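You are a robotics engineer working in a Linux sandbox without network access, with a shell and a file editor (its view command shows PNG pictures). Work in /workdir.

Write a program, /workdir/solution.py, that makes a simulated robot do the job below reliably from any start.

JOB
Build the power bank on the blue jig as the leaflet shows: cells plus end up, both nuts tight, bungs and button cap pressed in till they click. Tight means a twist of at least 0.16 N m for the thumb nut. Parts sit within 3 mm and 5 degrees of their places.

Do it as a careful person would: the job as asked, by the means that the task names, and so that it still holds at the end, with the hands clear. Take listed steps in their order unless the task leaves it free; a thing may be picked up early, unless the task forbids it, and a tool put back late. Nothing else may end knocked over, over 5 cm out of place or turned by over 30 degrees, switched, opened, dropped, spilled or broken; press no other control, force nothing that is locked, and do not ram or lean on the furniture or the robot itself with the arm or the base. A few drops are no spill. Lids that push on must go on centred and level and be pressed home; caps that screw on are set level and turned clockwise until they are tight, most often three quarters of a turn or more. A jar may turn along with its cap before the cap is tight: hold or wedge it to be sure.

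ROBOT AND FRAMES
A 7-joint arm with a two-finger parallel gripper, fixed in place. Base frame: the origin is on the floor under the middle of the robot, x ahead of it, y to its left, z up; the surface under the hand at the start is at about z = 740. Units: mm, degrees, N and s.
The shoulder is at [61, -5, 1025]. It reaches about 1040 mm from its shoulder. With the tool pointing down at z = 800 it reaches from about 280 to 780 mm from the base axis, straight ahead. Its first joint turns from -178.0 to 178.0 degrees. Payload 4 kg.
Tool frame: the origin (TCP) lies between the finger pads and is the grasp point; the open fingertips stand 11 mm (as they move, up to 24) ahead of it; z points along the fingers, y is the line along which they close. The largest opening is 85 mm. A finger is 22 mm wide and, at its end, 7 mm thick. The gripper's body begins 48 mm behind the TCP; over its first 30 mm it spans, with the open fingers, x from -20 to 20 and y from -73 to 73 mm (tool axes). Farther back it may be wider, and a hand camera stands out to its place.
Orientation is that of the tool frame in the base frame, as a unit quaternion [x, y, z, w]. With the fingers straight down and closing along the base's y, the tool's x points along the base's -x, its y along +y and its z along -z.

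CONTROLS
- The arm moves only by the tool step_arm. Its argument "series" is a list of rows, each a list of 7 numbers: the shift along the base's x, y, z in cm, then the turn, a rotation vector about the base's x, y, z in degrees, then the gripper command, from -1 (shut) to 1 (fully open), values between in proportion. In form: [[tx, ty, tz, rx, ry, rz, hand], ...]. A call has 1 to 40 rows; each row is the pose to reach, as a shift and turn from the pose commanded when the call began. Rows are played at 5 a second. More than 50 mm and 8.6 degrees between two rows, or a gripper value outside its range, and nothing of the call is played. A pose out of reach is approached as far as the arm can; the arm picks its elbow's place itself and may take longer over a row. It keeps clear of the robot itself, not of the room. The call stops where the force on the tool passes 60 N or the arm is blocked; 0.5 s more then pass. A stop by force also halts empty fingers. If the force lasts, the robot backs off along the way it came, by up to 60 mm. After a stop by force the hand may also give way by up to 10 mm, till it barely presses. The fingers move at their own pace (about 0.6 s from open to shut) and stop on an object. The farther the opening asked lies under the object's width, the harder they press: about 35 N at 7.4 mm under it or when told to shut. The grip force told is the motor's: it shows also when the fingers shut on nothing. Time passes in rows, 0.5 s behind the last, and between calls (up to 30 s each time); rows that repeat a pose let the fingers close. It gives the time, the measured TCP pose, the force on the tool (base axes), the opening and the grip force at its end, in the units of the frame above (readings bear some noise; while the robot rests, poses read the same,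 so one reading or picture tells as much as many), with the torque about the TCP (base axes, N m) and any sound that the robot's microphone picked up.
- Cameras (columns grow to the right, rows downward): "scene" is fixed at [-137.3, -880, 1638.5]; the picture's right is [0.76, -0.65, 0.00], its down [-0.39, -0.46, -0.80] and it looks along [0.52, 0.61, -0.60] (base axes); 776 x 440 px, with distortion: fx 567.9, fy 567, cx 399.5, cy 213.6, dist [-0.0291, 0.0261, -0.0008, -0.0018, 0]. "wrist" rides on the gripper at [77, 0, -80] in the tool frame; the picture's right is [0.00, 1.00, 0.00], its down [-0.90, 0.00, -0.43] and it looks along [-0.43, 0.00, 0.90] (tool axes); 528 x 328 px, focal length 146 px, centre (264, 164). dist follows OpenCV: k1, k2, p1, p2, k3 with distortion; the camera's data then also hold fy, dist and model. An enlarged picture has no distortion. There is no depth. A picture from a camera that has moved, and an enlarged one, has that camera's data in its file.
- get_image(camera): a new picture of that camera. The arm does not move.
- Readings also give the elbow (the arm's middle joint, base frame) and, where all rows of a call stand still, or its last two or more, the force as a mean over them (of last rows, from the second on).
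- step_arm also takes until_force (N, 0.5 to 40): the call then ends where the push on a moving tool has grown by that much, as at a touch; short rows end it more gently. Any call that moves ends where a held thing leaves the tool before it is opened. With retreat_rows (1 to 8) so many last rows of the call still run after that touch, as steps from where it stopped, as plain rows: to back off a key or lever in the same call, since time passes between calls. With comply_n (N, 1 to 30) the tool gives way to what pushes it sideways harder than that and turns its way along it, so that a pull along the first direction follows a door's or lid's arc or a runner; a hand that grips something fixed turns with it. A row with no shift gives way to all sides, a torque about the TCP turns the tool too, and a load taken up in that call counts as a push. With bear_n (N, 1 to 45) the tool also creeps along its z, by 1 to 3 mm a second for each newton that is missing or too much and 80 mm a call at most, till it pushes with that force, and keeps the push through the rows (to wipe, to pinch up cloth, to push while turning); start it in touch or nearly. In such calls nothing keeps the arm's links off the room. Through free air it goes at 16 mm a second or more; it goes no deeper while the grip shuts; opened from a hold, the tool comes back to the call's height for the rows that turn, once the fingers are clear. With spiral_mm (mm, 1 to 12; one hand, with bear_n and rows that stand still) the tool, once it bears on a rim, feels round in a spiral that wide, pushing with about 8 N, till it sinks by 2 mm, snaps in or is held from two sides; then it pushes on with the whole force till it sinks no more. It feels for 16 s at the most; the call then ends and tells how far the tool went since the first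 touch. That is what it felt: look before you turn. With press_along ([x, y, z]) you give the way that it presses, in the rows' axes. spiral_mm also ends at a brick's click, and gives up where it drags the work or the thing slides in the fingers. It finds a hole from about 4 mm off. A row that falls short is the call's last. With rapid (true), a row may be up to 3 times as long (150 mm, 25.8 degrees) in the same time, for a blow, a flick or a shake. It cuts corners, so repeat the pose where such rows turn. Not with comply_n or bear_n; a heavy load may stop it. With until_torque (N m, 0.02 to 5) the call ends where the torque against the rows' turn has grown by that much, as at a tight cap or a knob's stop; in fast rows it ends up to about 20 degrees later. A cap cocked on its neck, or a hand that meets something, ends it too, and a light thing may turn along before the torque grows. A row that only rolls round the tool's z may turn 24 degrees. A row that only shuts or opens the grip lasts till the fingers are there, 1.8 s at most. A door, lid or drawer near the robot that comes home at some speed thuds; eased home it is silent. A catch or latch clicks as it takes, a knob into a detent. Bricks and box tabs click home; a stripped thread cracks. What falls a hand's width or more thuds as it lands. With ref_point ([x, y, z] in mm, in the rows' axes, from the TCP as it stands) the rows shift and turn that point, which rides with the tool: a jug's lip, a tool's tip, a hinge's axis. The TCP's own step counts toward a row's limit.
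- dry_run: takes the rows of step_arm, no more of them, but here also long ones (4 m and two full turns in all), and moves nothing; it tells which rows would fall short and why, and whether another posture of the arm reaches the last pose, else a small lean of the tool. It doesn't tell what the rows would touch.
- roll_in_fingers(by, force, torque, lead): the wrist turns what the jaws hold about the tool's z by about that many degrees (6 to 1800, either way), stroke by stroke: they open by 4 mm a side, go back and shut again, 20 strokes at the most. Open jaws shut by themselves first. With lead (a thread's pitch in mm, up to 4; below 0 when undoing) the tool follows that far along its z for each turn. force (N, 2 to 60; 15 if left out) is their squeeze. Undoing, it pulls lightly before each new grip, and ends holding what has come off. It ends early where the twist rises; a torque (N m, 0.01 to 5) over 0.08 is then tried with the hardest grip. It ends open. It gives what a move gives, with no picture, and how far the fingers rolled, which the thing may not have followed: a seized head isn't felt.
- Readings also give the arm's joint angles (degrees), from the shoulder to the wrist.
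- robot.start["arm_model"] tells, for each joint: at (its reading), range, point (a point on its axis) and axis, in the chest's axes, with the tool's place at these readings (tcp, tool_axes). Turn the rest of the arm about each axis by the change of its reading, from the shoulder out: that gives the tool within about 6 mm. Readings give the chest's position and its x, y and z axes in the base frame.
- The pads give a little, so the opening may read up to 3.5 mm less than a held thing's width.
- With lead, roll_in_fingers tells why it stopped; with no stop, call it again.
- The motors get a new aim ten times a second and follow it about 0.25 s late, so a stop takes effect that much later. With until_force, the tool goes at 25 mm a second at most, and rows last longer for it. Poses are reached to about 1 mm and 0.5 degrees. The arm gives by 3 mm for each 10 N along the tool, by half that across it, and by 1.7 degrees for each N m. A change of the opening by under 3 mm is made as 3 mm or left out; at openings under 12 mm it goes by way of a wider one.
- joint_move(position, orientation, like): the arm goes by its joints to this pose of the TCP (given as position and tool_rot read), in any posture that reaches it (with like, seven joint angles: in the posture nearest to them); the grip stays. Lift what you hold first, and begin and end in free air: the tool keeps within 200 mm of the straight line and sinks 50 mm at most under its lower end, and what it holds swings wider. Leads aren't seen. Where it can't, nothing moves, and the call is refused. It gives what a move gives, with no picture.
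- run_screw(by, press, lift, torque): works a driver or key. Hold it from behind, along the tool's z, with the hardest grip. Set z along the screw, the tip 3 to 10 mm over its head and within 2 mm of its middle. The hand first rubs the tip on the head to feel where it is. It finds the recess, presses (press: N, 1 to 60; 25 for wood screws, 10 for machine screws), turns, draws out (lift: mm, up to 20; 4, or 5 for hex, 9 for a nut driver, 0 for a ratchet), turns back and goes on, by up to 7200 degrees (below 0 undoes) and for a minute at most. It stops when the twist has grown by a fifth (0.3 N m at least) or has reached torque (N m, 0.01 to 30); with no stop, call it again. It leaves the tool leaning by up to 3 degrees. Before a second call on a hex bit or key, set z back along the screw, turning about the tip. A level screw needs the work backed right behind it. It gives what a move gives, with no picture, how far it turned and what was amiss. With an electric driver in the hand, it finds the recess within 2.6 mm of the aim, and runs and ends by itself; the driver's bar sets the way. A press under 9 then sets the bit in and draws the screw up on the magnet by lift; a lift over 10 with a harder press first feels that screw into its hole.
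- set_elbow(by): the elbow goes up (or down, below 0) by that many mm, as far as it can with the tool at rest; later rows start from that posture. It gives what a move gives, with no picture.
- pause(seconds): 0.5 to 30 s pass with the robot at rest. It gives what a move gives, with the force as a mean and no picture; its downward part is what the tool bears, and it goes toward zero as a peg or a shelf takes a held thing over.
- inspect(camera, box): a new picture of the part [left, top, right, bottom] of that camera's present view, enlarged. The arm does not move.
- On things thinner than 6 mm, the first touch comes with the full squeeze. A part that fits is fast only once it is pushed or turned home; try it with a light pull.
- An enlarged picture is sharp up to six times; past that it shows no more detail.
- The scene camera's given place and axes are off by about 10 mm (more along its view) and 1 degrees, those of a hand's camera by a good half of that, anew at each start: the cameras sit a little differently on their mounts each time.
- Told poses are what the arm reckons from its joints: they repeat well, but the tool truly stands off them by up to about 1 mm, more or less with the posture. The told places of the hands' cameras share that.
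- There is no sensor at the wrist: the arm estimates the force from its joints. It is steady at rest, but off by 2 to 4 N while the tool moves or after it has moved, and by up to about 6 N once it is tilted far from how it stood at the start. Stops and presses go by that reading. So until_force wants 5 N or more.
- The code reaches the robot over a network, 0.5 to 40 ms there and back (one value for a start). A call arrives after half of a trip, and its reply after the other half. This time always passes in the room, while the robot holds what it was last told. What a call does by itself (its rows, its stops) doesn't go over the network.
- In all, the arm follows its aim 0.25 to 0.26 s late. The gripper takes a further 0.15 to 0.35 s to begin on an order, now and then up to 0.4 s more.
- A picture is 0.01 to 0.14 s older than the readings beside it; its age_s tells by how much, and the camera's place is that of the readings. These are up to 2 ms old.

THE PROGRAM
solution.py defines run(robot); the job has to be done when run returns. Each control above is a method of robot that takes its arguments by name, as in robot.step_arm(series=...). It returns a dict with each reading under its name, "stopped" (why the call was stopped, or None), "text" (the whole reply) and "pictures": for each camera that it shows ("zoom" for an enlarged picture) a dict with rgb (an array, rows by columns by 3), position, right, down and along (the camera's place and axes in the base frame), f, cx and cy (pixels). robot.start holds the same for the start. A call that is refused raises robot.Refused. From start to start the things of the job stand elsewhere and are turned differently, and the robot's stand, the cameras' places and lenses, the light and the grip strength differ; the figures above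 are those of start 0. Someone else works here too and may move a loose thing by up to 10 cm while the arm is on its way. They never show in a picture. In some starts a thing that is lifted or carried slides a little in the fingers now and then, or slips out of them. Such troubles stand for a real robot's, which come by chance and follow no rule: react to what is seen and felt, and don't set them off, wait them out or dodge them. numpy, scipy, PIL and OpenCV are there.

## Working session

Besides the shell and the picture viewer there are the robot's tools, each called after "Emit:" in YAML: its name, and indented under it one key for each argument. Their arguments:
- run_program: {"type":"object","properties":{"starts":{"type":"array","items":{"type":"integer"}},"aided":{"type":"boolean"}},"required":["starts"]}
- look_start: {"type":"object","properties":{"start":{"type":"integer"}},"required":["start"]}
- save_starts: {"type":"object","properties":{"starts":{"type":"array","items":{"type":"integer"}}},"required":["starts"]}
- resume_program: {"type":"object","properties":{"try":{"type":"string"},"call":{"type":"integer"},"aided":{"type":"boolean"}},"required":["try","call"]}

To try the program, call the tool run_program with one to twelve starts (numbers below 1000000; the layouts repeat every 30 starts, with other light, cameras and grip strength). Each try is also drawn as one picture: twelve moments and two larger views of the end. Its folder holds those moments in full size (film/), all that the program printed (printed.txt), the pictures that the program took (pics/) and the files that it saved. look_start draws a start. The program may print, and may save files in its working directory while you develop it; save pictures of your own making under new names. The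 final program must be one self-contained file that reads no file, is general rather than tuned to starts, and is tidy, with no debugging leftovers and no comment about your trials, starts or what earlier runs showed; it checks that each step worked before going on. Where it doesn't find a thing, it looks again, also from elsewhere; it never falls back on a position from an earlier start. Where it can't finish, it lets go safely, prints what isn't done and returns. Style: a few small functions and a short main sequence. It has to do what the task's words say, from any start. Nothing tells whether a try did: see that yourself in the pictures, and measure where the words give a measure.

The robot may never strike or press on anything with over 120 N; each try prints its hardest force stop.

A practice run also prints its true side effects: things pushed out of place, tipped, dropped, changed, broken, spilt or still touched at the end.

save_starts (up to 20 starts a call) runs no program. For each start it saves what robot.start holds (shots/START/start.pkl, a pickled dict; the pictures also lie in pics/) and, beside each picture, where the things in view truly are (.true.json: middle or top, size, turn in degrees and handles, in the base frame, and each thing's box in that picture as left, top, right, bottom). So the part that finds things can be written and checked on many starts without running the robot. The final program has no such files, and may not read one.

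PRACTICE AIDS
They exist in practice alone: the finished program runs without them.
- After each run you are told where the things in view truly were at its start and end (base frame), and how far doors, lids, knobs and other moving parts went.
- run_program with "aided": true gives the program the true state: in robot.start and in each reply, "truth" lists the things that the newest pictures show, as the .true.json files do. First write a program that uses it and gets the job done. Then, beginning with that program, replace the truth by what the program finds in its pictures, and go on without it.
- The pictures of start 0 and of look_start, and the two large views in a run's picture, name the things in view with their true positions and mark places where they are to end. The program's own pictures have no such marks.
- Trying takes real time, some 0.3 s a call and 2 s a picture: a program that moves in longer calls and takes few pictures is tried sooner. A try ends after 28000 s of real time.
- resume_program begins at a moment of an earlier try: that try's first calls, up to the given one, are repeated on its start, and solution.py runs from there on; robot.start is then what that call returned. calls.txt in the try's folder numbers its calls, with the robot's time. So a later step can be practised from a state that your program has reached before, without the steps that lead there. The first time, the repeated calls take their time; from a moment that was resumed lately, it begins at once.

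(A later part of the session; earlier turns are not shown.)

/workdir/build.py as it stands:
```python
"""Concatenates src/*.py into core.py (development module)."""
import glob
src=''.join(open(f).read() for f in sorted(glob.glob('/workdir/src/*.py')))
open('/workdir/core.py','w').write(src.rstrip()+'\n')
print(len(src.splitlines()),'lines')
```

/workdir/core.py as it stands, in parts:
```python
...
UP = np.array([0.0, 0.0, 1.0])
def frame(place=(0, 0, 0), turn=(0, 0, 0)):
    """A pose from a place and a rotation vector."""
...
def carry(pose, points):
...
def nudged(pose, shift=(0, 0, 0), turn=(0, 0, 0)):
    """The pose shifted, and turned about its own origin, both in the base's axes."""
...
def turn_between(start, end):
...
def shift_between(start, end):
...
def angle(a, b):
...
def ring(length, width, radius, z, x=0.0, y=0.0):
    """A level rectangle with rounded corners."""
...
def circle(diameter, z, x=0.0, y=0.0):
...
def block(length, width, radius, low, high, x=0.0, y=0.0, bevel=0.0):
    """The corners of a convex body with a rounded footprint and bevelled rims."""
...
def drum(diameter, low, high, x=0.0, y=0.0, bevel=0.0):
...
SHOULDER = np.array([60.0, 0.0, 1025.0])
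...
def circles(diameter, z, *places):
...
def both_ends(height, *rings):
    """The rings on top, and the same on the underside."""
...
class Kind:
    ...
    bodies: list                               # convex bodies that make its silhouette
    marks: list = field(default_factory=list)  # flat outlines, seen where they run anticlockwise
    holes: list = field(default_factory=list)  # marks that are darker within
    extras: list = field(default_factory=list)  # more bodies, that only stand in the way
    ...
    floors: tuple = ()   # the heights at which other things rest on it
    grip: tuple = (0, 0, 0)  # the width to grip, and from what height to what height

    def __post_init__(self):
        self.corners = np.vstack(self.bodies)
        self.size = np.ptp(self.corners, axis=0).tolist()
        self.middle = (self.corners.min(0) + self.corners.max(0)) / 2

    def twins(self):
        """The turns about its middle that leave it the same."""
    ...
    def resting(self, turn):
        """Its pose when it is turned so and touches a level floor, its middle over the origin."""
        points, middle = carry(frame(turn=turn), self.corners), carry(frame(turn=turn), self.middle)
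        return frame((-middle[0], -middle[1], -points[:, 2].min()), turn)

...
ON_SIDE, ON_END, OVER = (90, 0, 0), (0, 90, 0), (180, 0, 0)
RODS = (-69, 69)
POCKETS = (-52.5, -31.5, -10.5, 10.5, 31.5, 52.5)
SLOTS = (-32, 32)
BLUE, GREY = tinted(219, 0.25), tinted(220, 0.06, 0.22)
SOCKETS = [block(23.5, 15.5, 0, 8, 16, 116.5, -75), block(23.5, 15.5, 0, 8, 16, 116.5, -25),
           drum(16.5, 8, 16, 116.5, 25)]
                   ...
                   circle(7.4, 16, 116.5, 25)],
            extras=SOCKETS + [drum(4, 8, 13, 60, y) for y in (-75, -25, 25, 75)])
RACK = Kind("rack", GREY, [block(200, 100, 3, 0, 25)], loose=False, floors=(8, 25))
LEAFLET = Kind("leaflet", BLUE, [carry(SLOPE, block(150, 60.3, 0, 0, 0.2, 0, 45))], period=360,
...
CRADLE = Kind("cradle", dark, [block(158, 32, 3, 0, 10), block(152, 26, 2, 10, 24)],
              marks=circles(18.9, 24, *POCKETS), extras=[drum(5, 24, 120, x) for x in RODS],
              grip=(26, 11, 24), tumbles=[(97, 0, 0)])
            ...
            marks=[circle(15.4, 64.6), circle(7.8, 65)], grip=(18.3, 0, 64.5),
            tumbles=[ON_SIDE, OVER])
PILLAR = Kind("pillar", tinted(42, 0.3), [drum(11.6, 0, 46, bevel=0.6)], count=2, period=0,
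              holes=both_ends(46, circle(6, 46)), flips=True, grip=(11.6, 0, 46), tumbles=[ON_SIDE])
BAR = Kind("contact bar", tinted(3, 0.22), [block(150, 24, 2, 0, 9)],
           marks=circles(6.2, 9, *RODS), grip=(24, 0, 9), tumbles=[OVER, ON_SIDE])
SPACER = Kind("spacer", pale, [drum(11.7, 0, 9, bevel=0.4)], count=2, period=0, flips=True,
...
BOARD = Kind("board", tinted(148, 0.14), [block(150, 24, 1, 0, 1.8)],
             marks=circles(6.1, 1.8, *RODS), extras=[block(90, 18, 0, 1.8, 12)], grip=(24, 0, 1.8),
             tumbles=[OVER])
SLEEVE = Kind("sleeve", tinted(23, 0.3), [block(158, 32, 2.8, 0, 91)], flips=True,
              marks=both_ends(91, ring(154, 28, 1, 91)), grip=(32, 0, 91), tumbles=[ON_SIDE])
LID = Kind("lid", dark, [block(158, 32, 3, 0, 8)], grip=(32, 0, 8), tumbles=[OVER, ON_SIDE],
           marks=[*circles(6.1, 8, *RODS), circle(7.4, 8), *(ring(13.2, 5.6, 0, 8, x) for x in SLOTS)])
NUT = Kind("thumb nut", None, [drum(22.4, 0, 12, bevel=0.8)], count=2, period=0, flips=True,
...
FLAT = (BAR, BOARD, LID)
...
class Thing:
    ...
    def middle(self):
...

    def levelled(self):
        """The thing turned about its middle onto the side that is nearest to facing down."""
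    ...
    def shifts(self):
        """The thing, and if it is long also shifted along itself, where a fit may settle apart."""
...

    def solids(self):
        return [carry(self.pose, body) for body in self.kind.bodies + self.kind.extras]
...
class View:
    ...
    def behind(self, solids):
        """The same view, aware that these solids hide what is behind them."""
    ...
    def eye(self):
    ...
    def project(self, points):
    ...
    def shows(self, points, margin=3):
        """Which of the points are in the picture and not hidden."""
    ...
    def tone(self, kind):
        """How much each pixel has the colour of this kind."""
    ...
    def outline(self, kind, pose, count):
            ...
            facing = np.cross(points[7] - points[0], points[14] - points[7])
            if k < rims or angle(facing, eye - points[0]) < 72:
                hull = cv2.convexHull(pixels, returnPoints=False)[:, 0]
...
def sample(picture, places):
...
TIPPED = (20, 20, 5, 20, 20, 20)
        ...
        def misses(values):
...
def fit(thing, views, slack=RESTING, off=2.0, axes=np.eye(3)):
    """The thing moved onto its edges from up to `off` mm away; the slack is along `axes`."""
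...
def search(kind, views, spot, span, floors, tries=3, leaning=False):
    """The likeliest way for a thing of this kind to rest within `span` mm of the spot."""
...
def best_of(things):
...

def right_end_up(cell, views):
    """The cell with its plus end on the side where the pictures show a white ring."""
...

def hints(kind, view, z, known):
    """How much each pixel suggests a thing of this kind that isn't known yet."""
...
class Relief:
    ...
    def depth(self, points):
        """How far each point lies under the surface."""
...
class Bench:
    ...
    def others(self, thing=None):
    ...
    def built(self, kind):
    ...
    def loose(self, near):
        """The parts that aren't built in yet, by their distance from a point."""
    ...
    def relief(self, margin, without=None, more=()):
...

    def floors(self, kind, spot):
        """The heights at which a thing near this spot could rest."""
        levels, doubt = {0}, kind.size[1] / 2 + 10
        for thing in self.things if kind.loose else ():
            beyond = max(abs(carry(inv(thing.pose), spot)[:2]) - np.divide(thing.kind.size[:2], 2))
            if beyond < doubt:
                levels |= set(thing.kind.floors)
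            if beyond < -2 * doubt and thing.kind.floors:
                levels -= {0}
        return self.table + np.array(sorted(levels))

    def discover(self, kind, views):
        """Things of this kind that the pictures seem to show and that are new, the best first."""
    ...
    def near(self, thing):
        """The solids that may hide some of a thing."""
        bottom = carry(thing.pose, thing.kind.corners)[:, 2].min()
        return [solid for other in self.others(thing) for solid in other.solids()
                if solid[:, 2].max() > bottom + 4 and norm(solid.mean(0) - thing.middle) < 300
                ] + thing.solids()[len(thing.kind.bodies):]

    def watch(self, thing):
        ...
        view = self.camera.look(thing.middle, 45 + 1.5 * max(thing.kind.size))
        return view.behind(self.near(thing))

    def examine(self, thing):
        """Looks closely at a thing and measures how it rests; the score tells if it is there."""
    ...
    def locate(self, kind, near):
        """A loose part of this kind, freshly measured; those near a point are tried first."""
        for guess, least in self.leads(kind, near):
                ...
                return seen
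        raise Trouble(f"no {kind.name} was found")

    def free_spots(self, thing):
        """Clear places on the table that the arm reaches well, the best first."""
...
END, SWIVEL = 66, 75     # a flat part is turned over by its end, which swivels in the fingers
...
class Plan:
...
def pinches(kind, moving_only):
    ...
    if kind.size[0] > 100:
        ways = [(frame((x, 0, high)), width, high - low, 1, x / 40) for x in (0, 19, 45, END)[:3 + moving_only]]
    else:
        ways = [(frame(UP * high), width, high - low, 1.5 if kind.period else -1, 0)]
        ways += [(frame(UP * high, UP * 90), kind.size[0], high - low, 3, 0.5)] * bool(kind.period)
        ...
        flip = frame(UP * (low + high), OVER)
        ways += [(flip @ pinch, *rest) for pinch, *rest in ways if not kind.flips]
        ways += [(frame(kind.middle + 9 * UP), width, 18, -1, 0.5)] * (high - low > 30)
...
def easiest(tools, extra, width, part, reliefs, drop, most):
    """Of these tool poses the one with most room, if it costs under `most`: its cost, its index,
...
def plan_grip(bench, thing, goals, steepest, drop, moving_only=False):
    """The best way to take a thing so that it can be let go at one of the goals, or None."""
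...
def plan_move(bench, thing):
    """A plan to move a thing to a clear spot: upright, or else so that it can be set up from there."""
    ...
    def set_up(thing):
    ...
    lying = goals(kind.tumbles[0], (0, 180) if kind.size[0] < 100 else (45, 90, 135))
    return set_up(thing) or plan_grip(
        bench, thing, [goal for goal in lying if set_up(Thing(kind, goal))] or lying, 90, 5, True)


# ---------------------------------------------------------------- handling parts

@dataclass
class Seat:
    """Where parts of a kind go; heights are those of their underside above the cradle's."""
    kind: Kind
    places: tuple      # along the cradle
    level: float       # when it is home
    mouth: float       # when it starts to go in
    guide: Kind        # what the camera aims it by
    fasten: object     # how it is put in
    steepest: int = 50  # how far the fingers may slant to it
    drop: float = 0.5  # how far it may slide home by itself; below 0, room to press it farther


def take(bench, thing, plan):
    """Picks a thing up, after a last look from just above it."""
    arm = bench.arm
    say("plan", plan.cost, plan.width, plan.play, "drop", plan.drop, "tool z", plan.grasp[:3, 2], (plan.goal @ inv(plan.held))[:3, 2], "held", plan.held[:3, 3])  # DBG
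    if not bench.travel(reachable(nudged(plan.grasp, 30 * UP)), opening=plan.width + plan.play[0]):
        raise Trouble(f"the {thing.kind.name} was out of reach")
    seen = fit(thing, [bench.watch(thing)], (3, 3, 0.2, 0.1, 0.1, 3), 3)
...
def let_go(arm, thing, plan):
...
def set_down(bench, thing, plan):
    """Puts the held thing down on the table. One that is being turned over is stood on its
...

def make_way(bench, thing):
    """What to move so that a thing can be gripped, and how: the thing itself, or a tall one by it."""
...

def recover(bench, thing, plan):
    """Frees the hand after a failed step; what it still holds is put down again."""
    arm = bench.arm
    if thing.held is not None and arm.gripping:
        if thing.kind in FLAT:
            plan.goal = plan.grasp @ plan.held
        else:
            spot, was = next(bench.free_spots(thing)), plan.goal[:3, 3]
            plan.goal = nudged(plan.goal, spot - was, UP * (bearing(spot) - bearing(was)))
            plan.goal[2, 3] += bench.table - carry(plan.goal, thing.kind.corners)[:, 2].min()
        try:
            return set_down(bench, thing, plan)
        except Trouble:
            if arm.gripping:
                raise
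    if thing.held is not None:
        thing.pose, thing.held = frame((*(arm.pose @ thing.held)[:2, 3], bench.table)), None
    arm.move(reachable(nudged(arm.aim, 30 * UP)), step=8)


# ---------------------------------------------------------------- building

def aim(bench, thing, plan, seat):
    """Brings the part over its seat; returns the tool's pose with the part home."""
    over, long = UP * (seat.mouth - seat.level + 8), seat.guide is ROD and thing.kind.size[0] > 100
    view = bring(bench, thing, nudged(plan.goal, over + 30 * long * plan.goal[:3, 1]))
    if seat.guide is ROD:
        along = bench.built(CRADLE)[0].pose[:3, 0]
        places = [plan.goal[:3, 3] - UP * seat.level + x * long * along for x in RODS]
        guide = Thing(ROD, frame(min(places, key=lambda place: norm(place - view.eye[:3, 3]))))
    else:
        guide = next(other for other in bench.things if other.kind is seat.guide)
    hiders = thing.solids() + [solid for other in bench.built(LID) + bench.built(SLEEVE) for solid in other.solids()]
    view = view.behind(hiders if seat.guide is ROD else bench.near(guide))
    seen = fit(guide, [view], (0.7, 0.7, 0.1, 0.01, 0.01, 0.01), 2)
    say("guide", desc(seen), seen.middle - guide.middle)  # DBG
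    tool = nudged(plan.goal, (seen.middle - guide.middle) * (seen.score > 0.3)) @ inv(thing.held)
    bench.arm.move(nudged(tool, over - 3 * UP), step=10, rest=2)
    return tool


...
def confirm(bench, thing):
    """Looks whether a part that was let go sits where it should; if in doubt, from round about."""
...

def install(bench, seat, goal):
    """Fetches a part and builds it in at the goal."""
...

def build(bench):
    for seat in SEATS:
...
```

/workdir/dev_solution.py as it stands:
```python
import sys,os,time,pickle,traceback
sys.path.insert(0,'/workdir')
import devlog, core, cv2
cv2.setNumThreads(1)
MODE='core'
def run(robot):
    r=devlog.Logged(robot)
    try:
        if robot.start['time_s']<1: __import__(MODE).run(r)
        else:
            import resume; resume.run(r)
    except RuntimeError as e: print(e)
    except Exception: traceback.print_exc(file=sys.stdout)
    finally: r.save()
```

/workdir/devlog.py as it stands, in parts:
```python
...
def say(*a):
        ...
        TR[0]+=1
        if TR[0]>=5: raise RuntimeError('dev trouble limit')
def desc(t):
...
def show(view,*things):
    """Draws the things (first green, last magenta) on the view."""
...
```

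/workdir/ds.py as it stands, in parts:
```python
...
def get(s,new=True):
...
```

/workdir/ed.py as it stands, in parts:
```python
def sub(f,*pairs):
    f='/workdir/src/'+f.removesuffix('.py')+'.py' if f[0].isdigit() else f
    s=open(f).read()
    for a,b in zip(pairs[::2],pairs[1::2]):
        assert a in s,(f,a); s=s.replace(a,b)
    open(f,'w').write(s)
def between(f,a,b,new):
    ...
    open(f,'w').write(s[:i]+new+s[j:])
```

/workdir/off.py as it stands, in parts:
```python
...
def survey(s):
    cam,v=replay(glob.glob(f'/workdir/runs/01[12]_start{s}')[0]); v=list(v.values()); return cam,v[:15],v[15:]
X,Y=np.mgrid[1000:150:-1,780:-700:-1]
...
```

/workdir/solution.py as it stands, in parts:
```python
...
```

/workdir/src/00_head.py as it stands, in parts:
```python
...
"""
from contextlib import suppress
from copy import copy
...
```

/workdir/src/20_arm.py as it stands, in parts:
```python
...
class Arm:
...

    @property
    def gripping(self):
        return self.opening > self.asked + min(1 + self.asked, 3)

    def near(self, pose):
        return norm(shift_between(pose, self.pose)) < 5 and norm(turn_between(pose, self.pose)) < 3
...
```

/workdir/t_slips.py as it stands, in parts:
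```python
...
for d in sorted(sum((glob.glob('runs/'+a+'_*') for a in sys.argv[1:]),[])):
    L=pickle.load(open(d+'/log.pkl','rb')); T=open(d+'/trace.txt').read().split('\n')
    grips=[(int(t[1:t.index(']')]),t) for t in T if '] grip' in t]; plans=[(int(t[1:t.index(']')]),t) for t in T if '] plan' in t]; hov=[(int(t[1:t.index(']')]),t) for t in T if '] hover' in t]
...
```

View /tmp/m.png

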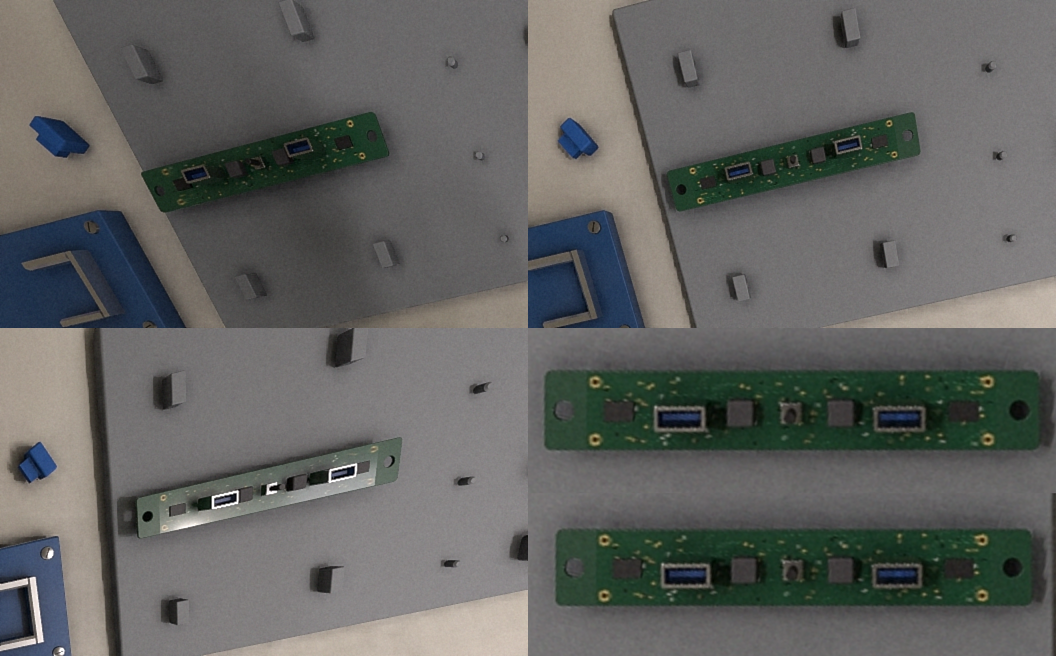

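```bash
cd /workdir && rm -f /tmp/m.png && cat > /tmp/a.py <<'E'
import sys; sys.path.insert(0,'/workdir')
from off import *
b,V=bench_at('023_start3'); ks=[k for k in sorted(V) if 282<k<=289]
t=next(t for t in b.things if t.kind is C.TRAY); print(desc(t))
X,Y=np.meshgrid(np.linspace(-160,160,640),np.linspace(110,-110,440))
out=[]
for k in ks[:2]:
    p=V[k].project(C.carry(t.pose,np.dstack([X,Y,np.full(X.shape,16)]))).astype(np.float32)
    im=cv2.remap(V[k].raw,p[...,0],p[...,1],cv2.INTER_CUBIC)
    for x in range(-150,151,50): cv2.line(im,(int((x+160)*2),0),(int((x+160)*2),8),(255,0,0)); cv2.putText(im,str(x),(int((x+160)*2),20),0,.4,(255,0,0))
    for y in range(-100,101,50): cv2.line(im,(0,int((110-y)*2)),(8,int((110-y)*2)),(255,0,0)); cv2.putText(im,str(y),(10,int((110-y)*2)),0,.4,(255,0,0))
    out.append(im)
cv2.imwrite('/tmp/m.png',np.hstack(out)[...,::-1])
E
python /tmp/a.py
```

```text
tray(591.5,-184.7,745.3) yaw-90.0 tilt0 s0.51
```

View /tmp/m.png

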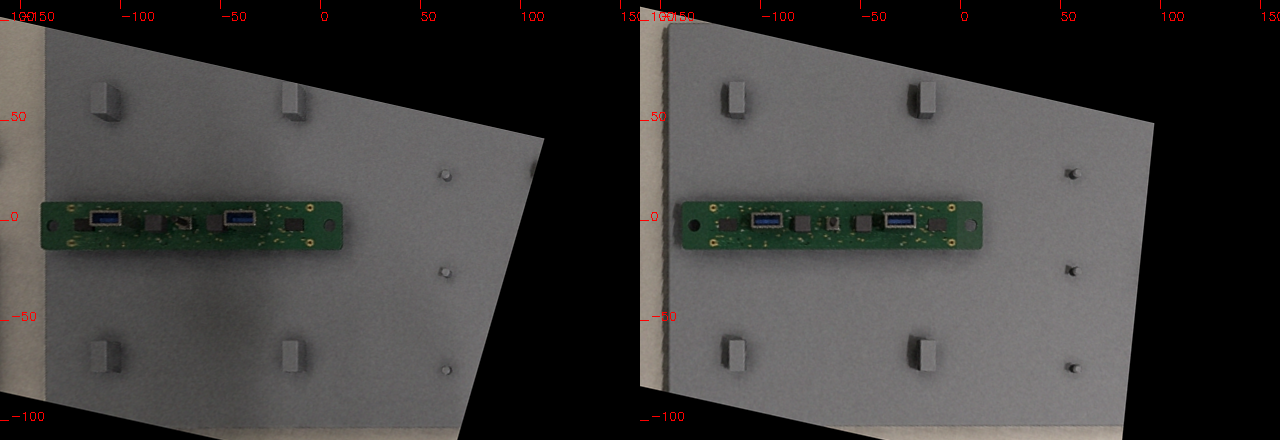

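```bash
cd /workdir && python - <<'E'
from ed import *
sub('25_kinds',
'''    marks: list = field(default_factory=list)  # flat outlines, seen where they run anticlockwise
''','''    marks: list = field(default_factory=list)  # flat outlines, seen where they run anticlockwise, or bodies
''',
'''    grip: tuple = (0, 0, 0)  # the width to grip, and from what height to what height
''','''    grip: tuple = (0, 0, 0)  # the width to grip, and from what height to what height
    badge: object = None     # points that lack its colour on the top side only
''',
'''        self.corners = np.vstack(self.bodies)
''','''        self.corners, self.hull = np.vstack(self.bodies), np.vstack(self.bodies + self.extras * self.loose)
''',
'''carry(frame(turn=turn), self.corners), carry''','''carry(frame(turn=turn), self.hull), carry''',
'''RODS = (-69, 69)
''','''RODS = (-69, 69)
STEEL = [drum(5, 24, 120, x) for x in RODS]
''',
'''extras=SOCKETS + [drum(4, 8, 13, 60, y) for y in (-75, -25, 25, 75)])''','''extras=SOCKETS + [drum(4, 8, 13, 60, y) for y in (-75, -25, 25, 75)]
            + [block(8, 16, 0, 8, 16, x, y) for x in (-113, -17) for y in (-65, 0, 65)])''',
'''marks=circles(18.9, 24, *POCKETS), extras=[drum(5, 24, 120, x) for x in RODS],''','''marks=circles(18.9, 24, *POCKETS) + STEEL, extras=STEEL,''',
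'''            tumbles=[ON_SIDE, OVER])
PILLAR''','''            tumbles=[ON_SIDE, OVER], badge=circle(11.5, 64.5))
PILLAR''',
'''           marks=circles(6.2, 9, *RODS), grip=(24, 0, 9), tumbles=[OVER, ON_SIDE])''','''           marks=both_ends(9, *circles(6.2, 9, *RODS)), grip=(24, 0, 9), tumbles=[OVER, ON_SIDE],
           badge=np.vstack(circles(2, 9, *POCKETS)))''',
'''             marks=circles(6.1, 1.8, *RODS), extras=[block(90, 18, 0, 1.8, 12)], grip=(24, 0, 1.8),
             tumbles=[OVER])''','''             marks=both_ends(1.8, *circles(6.1, 1.8, *RODS)), grip=(24, 0, 1.8), tumbles=[OVER, (130, 0, 0)],
             extras=[block(40, 8, 0, 1.8, 9), *(block(14.6, PORT, 0, 1.8, 12, x) for x in SLOTS)],
             badge=np.vstack(circles(3, 1.8, -52, *SLOTS, 52, -15, 15)))''',
'''SLOTS = (-32, 32)
''','''SLOTS, PORT = (-32, 32), 7.2  # where the board's ports are, and how wide
''',
'''grip=(32, 0, 8), tumbles=[OVER, ON_SIDE],
           marks=[*circles(6.1, 8, *RODS), circle(7.4, 8), *(ring(13.2, 5.6, 0, 8, x) for x in SLOTS)])''','''grip=(32, 0, 8), tumbles=[ON_SIDE], flips=True,
           marks=both_ends(8, *circles(6.1, 8, *RODS), circle(7.4, 8),
                           *(ring(13.2, 5.6, 0, 8, x) for x in SLOTS)))''')
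sub('30_view','if k < rims or angle(facing','if len(points) > 28 or angle(facing')
between('40_find','def right_end_up','def hints','''def right_side_up(thing, views):
    """The thing with its top on the side where the pictures show its badge."""
    kind, vote = thing.kind, 0
    flip = frame(kind.middle, OVER) @ frame(-kind.middle)
    for view, (pose, sign) in product(views, ((thing.pose, 1), (thing.pose @ flip, -1))):
        points = carry(pose, kind.badge)
        facing = np.cos(np.radians(angle(pose[:3, 2], view.eye[:3, 3] - points[0])))
        tones = sample(view.tone(kind), view.project(points)[None].astype(np.float32))[0]
        vote += sign * max(facing - 0.1, 0) * (0.5 - tones) @ view.shows(points)
    say("vote", vote / len(kind.badge))  # DBG
    return Thing(kind, thing.pose @ flip, thing.score) if vote < 0 else thing


def measure(guess, views, floors):
    """How a thing near the guess rests, whether flat on a floor or leaning on something."""
    kind, spot, span = guess.kind, guess.middle, 7 + 0.05 * max(guess.kind.size)
    flat = search(kind, views, spot, span, floors, 4)
    flat = best_of(fit(start, views) for start in (*flat.shifts(), guess.levelled()))
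    tipped = [fit(flat, views, TIPPED, 3)]
    if flat.score < 0.65 and kind.size[0] < 30:
        tipped += [search(kind, views, spot, span, floors[:1], 8, leaning=True)]
    elif flat.score < 0.55:
        tipped += [fit(start, views, TIPPED, 6) for start in flat.tilts()]
    tipped = fit(best_of(tipped), views, TIPPED, 2)
    flat = best_of([flat, fit(tipped.levelled(), views)])
    say("measure", desc(flat), desc(tipped))  # DBG
    [show(view, flat, tipped) for view in views]  # DBG
    best = tipped if tipped.score > flat.score + 0.05 else flat
    return best if kind.badge is None else right_side_up(best, views)


''')
sub('25_kinds','''    def solids(self):''','''    def tilts(self):
        """The thing, which is long, tipped in various ways on the floor that it rests on."""
        along, bottom = self.pose[:3, 0], self.bottom
        for roll, pitch in product((0, -12, 12, -28, 28), (0, -7, 7, -16, 16)):
            turn = roll * along + pitch * np.cross(UP, along)
            thing = Thing(self.kind, frame(self.middle, turn) @ frame(-self.middle) @ self.pose)
            yield Thing(self.kind, nudged(thing.pose, UP * (bottom - thing.bottom)))

    def solids(self):''','''    def levelled(self):''','''    @property
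    def bottom(self):
        return carry(self.pose, self.kind.hull)[:, 2].min()

    def levelled(self):''')
sub('50_bench','''        bottom = carry(thing.pose, thing.kind.corners)[:, 2].min()
        return [solid for other in self.others(thing) for solid in other.solids()
                if solid[:, 2].max() > bottom + 4 and norm(solid.mean(0) - thing.middle) < 300
                ] + thing.solids()[len(thing.kind.bodies):]
''','''        return [solid for other in self.others(thing) for solid in other.solids()
                if solid[:, 2].max() > thing.bottom + 4 and norm(solid.mean(0) - thing.middle) < 300]
''','return view.behind(self.near(thing))\n\n    def examine','return view.behind(self.near(thing) + thing.solids()[len(thing.kind.bodies):])\n\n    def examine')
sub('60_plan','''        ways = [(frame((x, 0, high)), width, high - low, 1, x / 40) for x in (0, 19, 45, END)[:3 + moving_only]]
''','''        ways = [(frame((x, 0, high)), width, high - low, 1, x / 40) for x in (0, 19, 45, END)[:3 + moving_only]]
        ways += [(frame((SLOTS[0], 0, 12)), PORT, 10, 3, 4)] * (kind is BOARD)
''','''        ways += [(flip @ pinch, *rest) for pinch, *rest in ways if not kind.flips]''','''        ways += [(flip @ pinch, *rest) for pinch, *rest in ways if not kind.flips and rest[0] != PORT]''')
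E
python build.py
cat > /tmp/a.py <<'E'
import sys; sys.path.insert(0,'/workdir')
from off import *
import time
for run,kind,ns in (('023_start7',C.CRADLE,(56,90,151,144)),('023_start3',C.BOARD,(289,)),('023_start7',C.BAR,(919,938,957))):
    b,V=bench_at(run); tr=open(glob.glob('runs/'+run)[0]+'/trace.txt').read().splitlines()
    for n in ns:
        l=next(l for l in tr if l.startswith(f'[{n}] measure')); a=l.split('(')[1].replace(',',' ').split()
        ks=[k for k in sorted(V) if k<=n][-3:]; old=next(t for t in b.things if t.kind is kind)
        t=C.Thing(kind,C.frame(np.array(a[:3],float)-kind.middle)); t0=time.time()
        m=C.measure(t,[V[k].behind(b.near(old)) for k in ks],b.floors(kind,t.middle)); print(n,l[:70],'->',desc(m),round(time.time()-t0))
E
python /tmp/a.py
```

```text
1478 lines
[0] measure cradle(681.9,269.4,751.6 y11.5 t0.1 s0.79) cradle(681.9,269.4,751.6 y11.5 t0.1 s0.79)
56 [56] measure cradle(681.9,269.5,751.7 y11.6 t0.1 s0.83) cradle(681.9,2 -> cradle(681.9,269.4,751.6) yaw11.5 tilt0 s0.79 2
[0] measure cradle(379.3,-369.3,756.9 y57.8 t89.7 s0.37) cradle(380.1,-369.2,756.6 y57.9 t86.3 s0.52)
90 [90] measure cradle(376.6,-372.2,757.8 y-122.2 t95.8 s0.31) cradle(376 -> cradle(380.1,-369.2,756.6) yaw57.9 tilt86 s0.52 3
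[0] measure cradle(379.5,-368.3,757.2 y57.9 t89.6 s0.36) cradle(380.3,-367.6,757.7 y56.9 t85.5 s0.46)
151 [151] measure cradle(376.8,-372.1,756.9 y-122.3 t95.6 s0.31) cradle(37 -> cradle(380.3,-367.6,757.7) yaw56.9 tilt85 s0.46 3
[0] measure cradle(550.6,-111.2,764.5 y-76.5 t96.6 s0.22) cradle(550.5,-111.4,764.9 y-76.4 t96.9 s0.22)
144 [144] measure cradle(558.7,-113.4,752.9 y-76.5 t97.5 s0.27) cradle(561 -> cradle(550.6,-111.2,764.5) yaw-76.5 tilt97 s0.22 4
[0] measure board(588.7,-120.7,757.0 y90.0 t0.6 s0.59) board(588.8,-120.7,757.0 y90.0 t3.2 s0.59)
[0] vote 0.78
289 [289] measure board(588.8,-120.7,757.1 y89.9 t0.2 s0.56) board(588.8,- -> board(588.7,-120.7,757.0) yaw90.0 tilt1 s0.59 2
[0] measure bar(431.2,-150.0,760.4 y103.5 t179.8 s0.75) bar(431.2,-150.0,760.3 y103.5 t177.8 s0.74)
[0] vote -1.04
919 [919] measure bar(431.2,-150.0,760.4 y103.5 t0.2 s0.75) bar(431.2,-150 -> ct bar(431.2,-150.0,760.4) yaw103.5 tilt0 s0.75 3
[0] measure bar(346.2,-364.6,743.9 y128.0 t0.4 s0.82) bar(346.2,-364.6,743.9 y128.0 t1.2 s0.81)
[0] vote 1.03
938 [938] measure bar(346.2,-364.6,743.9 y128.0 t0.4 s0.82) bar(346.2,-364 -> ct bar(346.2,-364.6,743.9) yaw128.0 tilt0 s0.82 2
[0] measure bar(345.2,-365.3,744.4 y83.1 t0.4 s0.76) bar(345.1,-365.3,744.1 y83.1 t4.4 s0.72)
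[0] vote 1.04
957 [957] measure bar(345.2,-365.3,744.4 y83.1 t0.4 s0.76) bar(345.1,-365. -> ct bar(345.2,-365.3,744.4) yaw83.1 tilt0 s0.76 1
```

```bash
cd /workdir && cat t_slips.py; python t_slips.py 019 020 021 022 2>&1 | cut -c1-170 | tail -50
```

```text
import glob,pickle,numpy as np,sys,re
for d in sorted(sum((glob.glob('runs/'+a+'_*') for a in sys.argv[1:]),[])):
    L=pickle.load(open(d+'/log.pkl','rb')); T=open(d+'/trace.txt').read().split('\n')
    grips=[(int(t[1:t.index(']')]),t) for t in T if '] grip' in t]; plans=[(int(t[1:t.index(']')]),t) for t in T if '] plan' in t]; hov=[(int(t[1:t.index(']')]),t) for t in T if '] hover' in t]
    n=0
    for i,(nm,kw,r) in enumerate(L):
        if 'left the tool' in (r.get('stopped') or ''):
            g=max(x for x in grips if x[0]<=i); p=max(x for x in plans if x[0]<=i); h=max(x for x in hov if x[0]<=i); G=L[g[0]][2]; n+=1
            print(d[5:],i,h[1].split()[2].split('(')[0],'lift#',grips.index(g),'dt',round(r['time_s']-G['time_s'],1),'rise',round(r['position'][2]-G['position'][2]),'moved',round(np.hypot(*np.subtract(r['position'],G['position'])[:2])),'gf',G['grip_force'],'op',G['opening'],'->',r['opening'],r.get('heard'),p[1].split('tool z')[1])
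    print(d[5:],'lifts',len(grips),'slips',n)
019_start1 95 cell lift# 1 dt 2.5 rise 103 moved 0 gf 19.5 op 18.5 -> 9.2 None  [0.0, 0.0, -1.0] [0.0, 0.0, -1.0] held [0.0, -0.0, 72.51]
019_start1 lifts 11 slips 1
019_start2 137 cradle lift# 1 dt 95.4 rise 101 moved 915 gf 24.1 op 25.9 -> 16.6 thud  [0.37, 0.0, -0.93] [-0.0, -0.34, -0.94] held [8.21, -0.0, 43.72]
019_start2 lifts 2 slips 1
019_start3 lifts 19 slips 0
019_start4 161 cell lift# 5 dt 2.9 rise 146 moved 1 gf 24.2 op 18.1 -> 10.0 thud  [-0.0, -0.0, -1.0] [0.0, -0.0, -1.0] held [0.0, -0.0, 72.51]
019_start4 lifts 7 slips 1
019_start5 lifts 21 slips 0
019_start6 lifts 6 slips 0
020_start11 lifts 0 slips 0
020_start13 lifts 0 slips 0
020_start14 lifts 0 slips 0
020_start16 lifts 0 slips 0
020_start18 lifts 0 slips 0
020_start3 lifts 0 slips 0
020_start6 lifts 0 slips 0
020_start7 lifts 0 slips 0
020_start8 lifts 0 slips 0
020_start9 lifts 0 slips 0
021_start3 lifts 33 slips 0
021_start6 lifts 32 slips 0
022_start1 189 cell lift# 6 dt 4.1 rise 149 moved 171 gf 17.1 op 17.9 -> 10.0 thud  [0.43, 0.26, -0.87] [-0.0, -0.5, -0.87] held [-28.25, -0.0, 63.37]
022_start1 536 bung lift# 21 dt 4.5 rise 150 moved 190 gf 20.3 op 18.9 -> 10.0 thud  [0.27, 0.21, -0.94] [-0.28, 0.2, -0.94] held [-8.58, 0.0, 19.1]
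022_start1 lifts 25 slips 2
022_start10 210 pillar lift# 7 dt 2.4 rise 80 moved 1 gf 31.2 op 11.2 -> 2.0 None  [0.01, -0.01, -1.0] [0.0, 0.0, -1.0] held [-4.0, -0.0, 49.6]
022_start10 361 sleeve lift# 14 dt 1.3 rise 23 moved 1 gf 32.0 op 32.0 -> 22.8 None  [0.35, 0.54, -0.77] [0.0, 0.64, -0.77] held [-56.49, -0.0, 79.43]
022_start10 lifts 22 slips 2
022_start11 64 cradle lift# 0 dt 2.5 rise 102 moved 1 gf 21.3 op 26.0 -> 17.1 None  [-0.09, -0.15, -0.98] [-0.0, -0.17, -0.98] held [4.17, -0.0, 36.81]
022_start11 362 sleeve lift# 14 dt 3.2 rise 151 moved 29 gf 22.0 op 31.9 -> 22.7 thud  [-0.11, 0.86, -0.5] [-0.56, -0.66, -0.5] held [69.31, -0.0, 76.17]
022_start11 378 sleeve lift# 15 dt 5.8 rise 85 moved 343 gf 22.9 op 32.5 -> 22.7 thud  [0.05, 0.65, -0.76] [-0.3, 0.57, -0.77] held [-66.49, -0.0, 89.43]
022_start11 lifts 16 slips 3
022_start13 64 cradle lift# 0 dt 1.2 rise 22 moved 1 gf 25.9 op 26.1 -> 17.2 None  [0.1, 0.14, -0.99] [0.0, 0.17, -0.98] held [-10.17, -0.0, 36.81]
022_start13 164 cell lift# 5 dt 4.9 rise 150 moved 250 gf 21.7 op 18.2 -> 9.9 thud  [-0.0, 0.0, -1.0] [0.0, 0.0, -1.0] held [0.0, -0.0, 68.01]
022_start13 lifts 10 slips 2
022_start14 lifts 10 slips 0
022_start2 84 cradle lift# 1 dt 2.6 rise 112 moved 0 gf 25.2 op 25.9 -> 16.6 None  [-0.12, 0.13, -0.98] [-0.0, -0.17, -0.98] held [4.17, -0.0, 36.81]
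022_start2 lifts 2 slips 1
022_start4 388 nut lift# 15 dt 3.7 rise 150 moved 84 gf 27.2 op 21.8 -> 13.7 thud  [-0.0, 0.0, -1.0] [-0.0, -0.0, -1.0] held [0.0, -0.0, 25.36]
022_start4 519 bung lift# 20 dt 3.9 rise 142 moved 188 gf 29.6 op 15.9 -> 5.9 thud  [0.13, -0.12, -0.98] [-0.12, -0.13, -0.98] held [2.35, 8.0, 22.53]
022_start4 629 bung lift# 23 dt 3.9 rise 150 moved 182 gf 24.3 op 11.8 -> 4.1 thud  [0.0, 0.0, -1.0] [-0.0, -0.0, -1.0] held [0.0, -0.0, 35.6]
022_start4 lifts 26 slips 3
022_start5 lifts 24 slips 0
022_start7 lifts 26 slips 0
022_start8 92 cell lift# 1 dt 3.8 rise 150 moved 143 gf 25.3 op 17.9 -> 9.1 thud  [-0.0, -0.0, -1.0] [0.0, -0.0, -1.0] held [0.0, -0.0, 68.01]
022_start8 141 cell lift# 3 dt 3.6 rise 151 moved 70 gf 29.4 op 17.9 -> 8.0 thud  [-0.0, 0.0, -1.0] [0.0, -0.0, -1.0] held [0.0, -0.0, 68.01]
022_start8 204 cell lift# 4 dt 3.4 rise 150 moved 54 gf 23.2 op 18.4 -> 9.9 thud  [0.02, 0.17, -0.98] [0.0, -0.17, -0.98] held [11.2, -0.0, 67.03]
022_start8 615 nut lift# 21 dt 4.5 rise 150 moved 181 gf 27.9 op 22.7 -> 13.6 thud  [-0.0, 0.01, -1.0] [0.0, -0.0, -1.0] held [8.0, -0.0, 25.36]
022_start8 lifts 30 slips 4
```

```bash
cd /workdir && python - <<'E'
from ed import *
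sub('00_head','from contextlib import suppress','from contextlib import contextmanager, suppress')
sub('25_kinds','''    def levelled(self):''','''    @property
    def top(self):
        return carry(self.pose, self.kind.corners)[:, 2].max()

    def gap(self, point):
        """How far a point lies beside the thing, seen from above; below 0 if it lies within."""
        outline = ConvexHull(carry(self.pose, self.kind.corners)[:, :2]).equations
        return max(outline @ (*point[:2], 1))

    def levelled(self):''')
between('50_bench','    def floors(','    def discover(','''    def floors(self, kind, spot):
        """The heights at which a thing near this spot could rest."""
        levels, doubt = {0}, kind.size[1] / 2 + 10
        for thing in self.things if kind.loose else ():
            if thing.gap(spot) < doubt:
                levels |= set(thing.kind.floors or [round(thing.top - self.table)] * thing.seated)
            if thing.gap(spot) < -2 * doubt and thing.kind.floors:
                levels -= {0}
        return self.table + np.array(sorted(levels))

''')
sub('50_bench','''        raise Trouble(f"no {kind.name} was found")
''','''        return None
''','''"""A loose part of this kind, freshly measured; those near a point are tried first."""''','''"""A loose part of this kind, freshly measured, or None; those near a point are tried first."""''')
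between('70_work','def make_way(','# ---------------------------------------------------------------- building','''def recover(bench, thing, plan):
    """Frees the hand after a failed step; what it still holds is put down again."""
    arm = bench.arm
    if thing.held is not None and arm.gripping:
        if thing.kind in FLAT:
            plan.goal = plan.grasp @ plan.held
        else:
            spot, was = next(bench.free_spots(thing)), plan.goal[:3, 3]
            plan.goal = nudged(plan.goal, spot - was, UP * (bearing(spot) - bearing(was)))
            plan.goal[2, 3] += bench.table - Thing(thing.kind, plan.goal).bottom
        with suppress(Trouble):
            return set_down(bench, thing, plan)
    if thing.held is not None and arm.gripping:
        arm.lower(arm.aim, bench.table - Thing(thing.kind, arm.pose @ thing.held).bottom)
        return let_go(arm, thing, plan)
    if thing.held is not None:
        thing.pose, thing.held = frame((*(arm.pose @ thing.held)[:2, 3], bench.table)), None
    arm.move(reachable(nudged(arm.aim, 30 * UP)), step=8)


@contextmanager
def holding(bench, thing, plan):
    """Takes a thing for the steps that follow, and frees the hand if one of them fails."""
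    try:
        take(bench, thing, plan)
        yield
    except (Trouble, bench.arm.robot.Refused):
        bench.misses.append(plan.grasp)
        recover(bench, thing, plan)
        raise


def shove(bench, thing):
    """Pushes a thing toward the open with the shut fingers."""
    tool, way = plan_shove(bench, thing)
    if not bench.travel(reachable(nudged(tool, 30 * UP)), opening=0):
        raise Trouble(f"the {thing.kind.name} was out of reach")
    if bench.arm.lower(tool, 0) < 1.5:
        bench.arm.move(nudged(tool, way), step=5, until_force=12)
    bench.arm.move(nudged(bench.arm.aim, 30 * UP - way / 10), step=8)
    thing.pose = nudged(thing.pose, shift_between(tool, bench.arm.pose) * (0.8, 0.8, 0))


def make_way(bench, thing):
    """Makes a thing easier to grip: moves it, or else a thing in the way, or else shoves it."""
    for other in bench.loose(thing.middle):
        if other.gap(thing.middle) < 35 + other.top - bench.table:
            other = thing if other is thing else bench.locate(other.kind, other.middle)
            plan = other and plan_move(bench, other)
            if plan:
                with holding(bench, other, plan):
                    return set_down(bench, other, plan)
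    return shove(bench, thing)


''')
between('70_work','def install(','def build(','''def put_in(bench, part, seat, goal):
    """Builds a part in at the goal if it can be gripped for that; else makes way for it."""
    plan = plan_grip(bench, part, [goal], seat.steepest, seat.drop)
    if not plan:
        return make_way(bench, part)
    with holding(bench, part, plan):
        seat.fasten(bench.arm, aim(bench, part, plan, seat), seat.mouth - seat.level, plan.drop)
        let_go(bench.arm, part, plan)
    part.pose = goal
    confirm(bench, part)
    part.seated = True


def install(bench, seat, goal):
    """Fetches parts of a kind until one sits at the goal."""
    near = SHOULDER
    for _ in range(14):
        try:
            part = bench.locate(seat.kind, near)
            if not part:
                break
            if seat.fasten is slide_in and part.matches(goal):
                part.pose, part.seated = goal, True
            else:
                put_in(bench, part, seat, goal)
            if part.seated:
                return part
            near = part.middle
        except (Trouble, bench.arm.robot.Refused) as trouble:
            print(f"{seat.kind.name}: {trouble}; trying again")
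            say("TROUBLE", trouble)  # DBG
    raise Trouble(f"a {seat.kind.name} could not be built in")


''')
sub('25_kinds','''    def levelled(self):''','''    def matches(self, pose):
        """Whether it is at this pose, or looks so."""
        return any(norm(shift_between(self.pose @ twin, pose)) < 2.5 and norm(turn_between(self.pose @ twin, pose)) < 9
                   for twin in self.kind.twins())

    def levelled(self):''')
between('60_plan','''    return set_up(thing) or plan_grip(''',None,'''    return set_up(thing) or plan_grip(
        bench, thing, [goal for goal in lying if set_up(Thing(kind, goal))] or lying, 90, 5, True)


def plan_shove(bench, thing):
    """Where to put the shut fingers beside a thing, and how to push so that it gets more room."""
    points = carry(thing.pose, thing.kind.corners)
    reliefs = bench.relief(1), bench.relief(6, thing)
    tight, wide = bench.relief(0, thing), bench.relief(25, thing)
    inward, tools, ways, costs = next(bench.free_spots(thing)) - thing.middle, [], [], []
    for yaw, turned, lean in product(range(0, 360, 15), range(0, 360, 90), (0, 25)):
        way = carry(frame(turn=UP * yaw), (1, 0, 0))
        tool = tool_pose(thing.middle * (1, 1, 0) + UP * thing.bottom, yaw + turned, lean)
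        tips = carry(tool, [(x, y, fingertips(0)) for x in (-11, 11) for y in (-7, 7)])
        tool = nudged(tool, way * (min(points @ way) - max(tips @ way) - 4) + UP * (thing.bottom - min(tips[:, 2])))
        blocked = max(tight.depth(points + far * way).max() for far in (10, 20, 30, 40)) > 3
        tools, ways = tools + [tool], ways + [(30 + thing.kind.size[1]) * way]
        costs += [20 * blocked + 8 * np.mean(wide.depth(points + 40 * way) > 3) + angle(way, inward) / 60]
    best = easiest(np.array(tools), np.array(costs), 0, (0, 0, 20), reliefs, thing.top - thing.bottom - 3, 30)
    if not best:
        raise Trouble(f"there is no way to get at the {thing.kind.name}")
    return nudged(tools[best[1]], UP * (best[3] + 1)), ways[best[1]]


''')
E
python build.py
```

```text
1539 lines
```

```bash
cd /workdir && python - <<'E'
from ed import *
sub('70_work','''    near = SHOULDER
    for _ in range(14):
        try:
            part = bench.locate(seat.kind, near)
''','''    part = None
    for _ in range(14):
        try:
            part = bench.locate(seat.kind, part.middle if part else SHOULDER)
''','''            near = part.middle
''','')
between('60_plan','def plan_shove',None,'''def plan_shove(bench, thing):
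    """Where to put the shut fingers beside a thing, and how to push so that it gets more room."""
    points, floor, height = carry(thing.pose, thing.kind.corners), thing.bottom, thing.top - thing.bottom
    tight, wide = bench.relief(0, thing), bench.relief(25, thing)
    inward, options = next(bench.free_spots(thing)) - thing.middle, []
    for yaw, turned, lean in product(range(0, 360, 15), range(0, 360, 90), (0, 25)):
        way, tool = carry(frame(turn=UP * yaw), (1, 0, 0)), tool_pose(thing.middle, yaw + turned, lean)
        tips = carry(tool, list(product((-11, 11), (-7, 7), [fingertips(0)])))
        shift = way * (min(points @ way) - max(tips @ way) - 6) + UP * (floor - min(tips[:, 2]))
        blocked = (max(tight.depth(points + far * way).max() for far in (10, 20, 30, 40)) > 4
                   or tight.depth(tips + shift).max() > height - 3)
        cost = 30 * blocked + 8 * np.mean(wide.depth(points + 40 * way) > 4) + angle(way, inward) / 60
        options.append((nudged(tool, shift), (30 + thing.kind.size[1]) * way, cost))
    tools, ways, costs = map(np.array, zip(*options))
    best = easiest(tools, costs, 0, (0, 0, 20), (bench.relief(1), bench.relief(6, thing)), height - 3, 30)
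    if not best:
        raise Trouble(f"there is no way to get at the {thing.kind.name}")
    return nudged(tools[best[1]], UP * (best[3] + 1)), ways[best[1]]


''')
E
python build.py
cat > stress.py <<'E'
"""Practice only: lets carried parts fall at random, to exercise the recovery."""
import numpy as np, core as C
from devlog import say
P=dict(cradle=.6,cell=.2,pillar=.3,spacer=.3,board=.7,sleeve=.6,lid=.6); P['contact bar']=.6
class Dropper:
    def __init__(s,robot):
        s.r=robot; s.start=robot.start; s.Refused=robot.Refused; s.left=None
    def __getattr__(s,n): return getattr(s.r,n)
    def step_arm(s,series,**kw):
        if s.left is None or kw or len(series)<5: 
            s.left=None if kw else s.left
            return s.r.step_arm(series=series,**kw)
        k=s.left; 
        if k>len(series)-3: s.left-=len(series); s.left=max(s.left,0); return s.r.step_arm(series=series)
        s.left=None; rows=[list(r) for r in series[:k+3]]; g=rows[0][6]
        for r in rows[k:]: r[6]=min(1,g+0.55)
        s.r.step_arm(series=rows); r=dict(s.r.step_arm(series=[[0]*6+[g]]*3)); say('INJECT',r['position'],r['opening'])
        r['stopped']='injected: the held thing left the tool'; return r
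def run(robot):
    d=Dropper(robot); rng=np.random.default_rng(int(robot.start['pictures']['scene']['rgb'].sum())); done=set()
    take,let_go=C.take,C.let_go
    def take2(bench,thing,plan):
        take(bench,thing,plan); key=thing.kind.name,len(bench.built(thing.kind))
        if key not in done and rng.random()<P.get(thing.kind.name,.25): d.left=int(rng.integers(0,14))
        done.add(key)
    def let_go2(*a): d.left=None; let_go(*a)
    C.take,C.let_go=take2,let_go2
    C.run(d)
E
sed -i 's/>4500/>LIMIT[0]/; s/^TR=\[0\]/LIMIT=[6000]; TR=[0]/; s/TR\[0\]>=5/TR[0]>=6/' devlog.py
cat > /tmp/a.py <<'E'
import sys; sys.path.insert(0,'/workdir')
from t_plan import *
for s in (3,6,10,13):
    b=benches(s)
    for t in b.loose(C.SHOULDER)[::3]:
        t0=time.time()
        try: tool,way=C.plan_shove(b,t); print(s,t.kind.name,t.middle.round(),(tool[:3,3]-t.middle).round(),tool[:3,2].round(1),way.round(),round(time.time()-t0,1))
        except C.Trouble as e: print(s,e,t.middle.round())
    t=next(t for t in b.things if t.kind is C.BOARD); g=b.jig.pose@C.frame((0,0,100)); p=C.plan_grip(b,t,[g],50,.5); print('board',pd(p))
    t.pose=C.frame(next(b.free_spots(t)),C.UP*70); p=C.plan_grip(b,t,[g],50,.5); print('board on table',p and pd(p))
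    t.pose=t.pose@C.BOARD.resting(C.OVER); p=C.plan_move(b,t); print('board over',p and pd(p))
E
python /tmp/a.py
```

```text
1538 lines
3 pillar [422.  45. 764.] [ 6. 22.  3.] [ 0. -0. -1.] [-11. -40.   0.] 0.3
3 cell [413. 244. 773.] [ 7. 25. 11.] [ 0. -0. -1.] [-12. -47.   0.] 0.3
3 contact bar [ 523. -120.  761.] [29.  0. 21.] [-0. -0. -1.] [-54.   0.   0.] 0.3
3 board [ 589. -120.  757.] [24. 89. 24.] [ 0. -0. -1.] [-14. -52.   0.] 0.3
3 lid [ 654. -120.  761.] [33.  0. 21.] [-0. -0. -1.] [-62.   0.   0.] 0.3
3 thumb nut [ 617. -363.  746.] [16.  4. 23.] [ 0.4  0.1 -0.9] [-51. -14.   0.] 0.3
3 thumb nut [ 792. -279.  747.] [16. -4. 22.] [ 0.4 -0.1 -0.9] [-51.  14.   0.] 0.3
board c0.4 w24 (11, 11) d0.0 z[-0.  0. -1.]>[ 0.  0. -1.] h[ 0. -0. 21.]
board on table None
board over c7.7 w24 (11, 11) d12.0 z[ 0.3  0.7 -0.6]>[ 0.6  0.6 -0.6] h[-42.   0.  71.]
6 thumb nut [412. -88. 746.] [ 7. 27. 20.] [ 0. -0. -1.] [-14. -51.   0.] 0.3
6 bung [ 419. -227.  745.] [14. 23. 20.] [ 0. -0. -1.] [-21. -36.   0.] 0.3
6 cell [465. 322. 772.] [13. 23. 18.] [ 0. -0. -1.] [-24. -42.   0.] 0.3
6 thumb nut [623.  20. 746.] [ 0. 28. 20.] [ 0. -0. -1.] [ -0. -52.   0.] 0.3
6 cell [682. 109. 772.] [13. 23. 11.] [ 0. -0. -1.] [-24. -42.   0.] 0.3
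6 spacer [727.  67. 744.] [ 0. 12. 24.] [ 0.   0.4 -0.9] [ -0. -42.   0.] 0.3
6 cell [698. 530. 772.] [-35.   0.  -4.] [ 0.4 -0.  -0.9] [48.  0.  0.] 0.3
board c0.4 w24 (11, 11) d0.0 z[-0.  0. -1.]>[ 0. -0. -1.] h[ 0. -0. 21.]
board on table None
board over c8.2 w24 (11, 11) d12.2 z[ 0.2  0.7 -0.7]>[ 0.  -0.9 -0.5] h[-47.   0.  67.]
10 spacer [398. 131. 744.] [ 0. 23. 23.] [ 0. -0. -1.] [ -0. -42.   0.] 0.3
10 bung [ 480. -197.  749.] [16. 16. 25.] [ 0. -0. -1.] [-30. -30.   0.] 0.3
10 board [590. -71. 757.] [24. 89. 24.] [ 0. -0. -1.] [-14. -52.   0.] 0.3
10 there is no way to get at the cell [512. 381. 780.]
10 thumb nut [675. 167. 746.] [ 8. 15. 23.] [ 0.2  0.4 -0.9] [-26. -45.   0.] 0.3
10 button cap [ 725. -283.  748.] [ 0. 33. 21.] [-0.  -0.4 -0.9] [ -0. -44.   0.] 0.3
10 cell [660. 578. 772.] [-31. -18.  -3.] [ 0.4  0.2 -0.9] [42. 24.  0.] 0.3
board c0.4 w24 (11, 11) d0.0 z[-0. -0. -1.]>[ 0. -0. -1.] h[ 0. -0. 21.]
board on table None
board over c8.4 w24 (11, 11) d12.2 z[ 0.2  0.7 -0.7]>[ 0.1 -0.9 -0.5] h[-47.   0.  67.]
13 bung [405.  -8. 746.] [23. 13. 20.] [ 0. -0. -1.] [-36. -21.   0.] 0.3
13 pillar [485.  73. 763.] [ 6. 22. 15.] [ 0. -0. -1.] [-11. -40.   0.] 0.3
13 contact bar [558. -76. 760.] [42. 73. 21.] [-0. -0. -1.] [-27. -47.   0.] 0.3
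13 cell [638. 295. 771.] [ 7. 25. 11.] [ 0. -0. -1.] [-12. -47.   0.] 0.3
13 bung [ 673. -274.  753.] [10. 10. 24.] [ 0.3  0.3 -0.9] [-30. -30.   0.] 0.3
13 cradle [728. 217. 752.] [ 0. 86. 17.] [ 0.4 -0.  -0.9] [ -0. -62.   0.] 0.3
13 cell [668. 596. 771.] [-25. -25.  -3.] [ 0.3  0.3 -0.9] [34. 34.  0.] 0.3
board c0.4 w24 (11, 11) d0.0 z[ 0.  0. -1.]>[ 0.  0. -1.] h[ 0. -0. 21.]
board on table None
board over c7.7 w24 (11, 11) d12.0 z[ 0.3  0.7 -0.6]>[ 0.8  0.2 -0.6] h[-42.   0.  71.]
```

```bash
cd /workdir && python - <<'E'
from ed import *
sub('25_kinds','''extras=[block(40, 8, 0, 1.8, 9), *(block(14.6, PORT, 0, 1.8, 12, x) for x in SLOTS)],''','''extras=[block(36, 8, 0, 1.8, 9), *(block(14.6, PORT - 4, 0, 1.8, 12, x) for x in SLOTS)],''')
E
python build.py; python /tmp/a.py | grep 'on table'; sed -i "s/^MODE=.*/MODE='stress'/" dev_solution.py; cp dev_solution.py solution.py; python -m pyflakes core.py 2>&1 | head
```

```text
1538 lines
board on table c5.8 w7 (11, 11) d0.0 z[ 0. -0. -1.]>[ 0.  0. -1.] h[32. -0. 27.]
board on table c4.5 w7 (11, 11) d0.0 z[-0.  0. -1.]>[ 0. -0. -1.] h[32. -0. 27.]
board on table c4.5 w7 (11, 11) d0.0 z[-0.  0. -1.]>[ 0. -0. -1.] h[32. -0. 27.]
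board on table c4.7 w7 (11, 11) d0.0 z[-0.  0. -1.]>[ 0.  0. -1.] h[32. -0. 27.]
python3.13: No module named pyflakes
```

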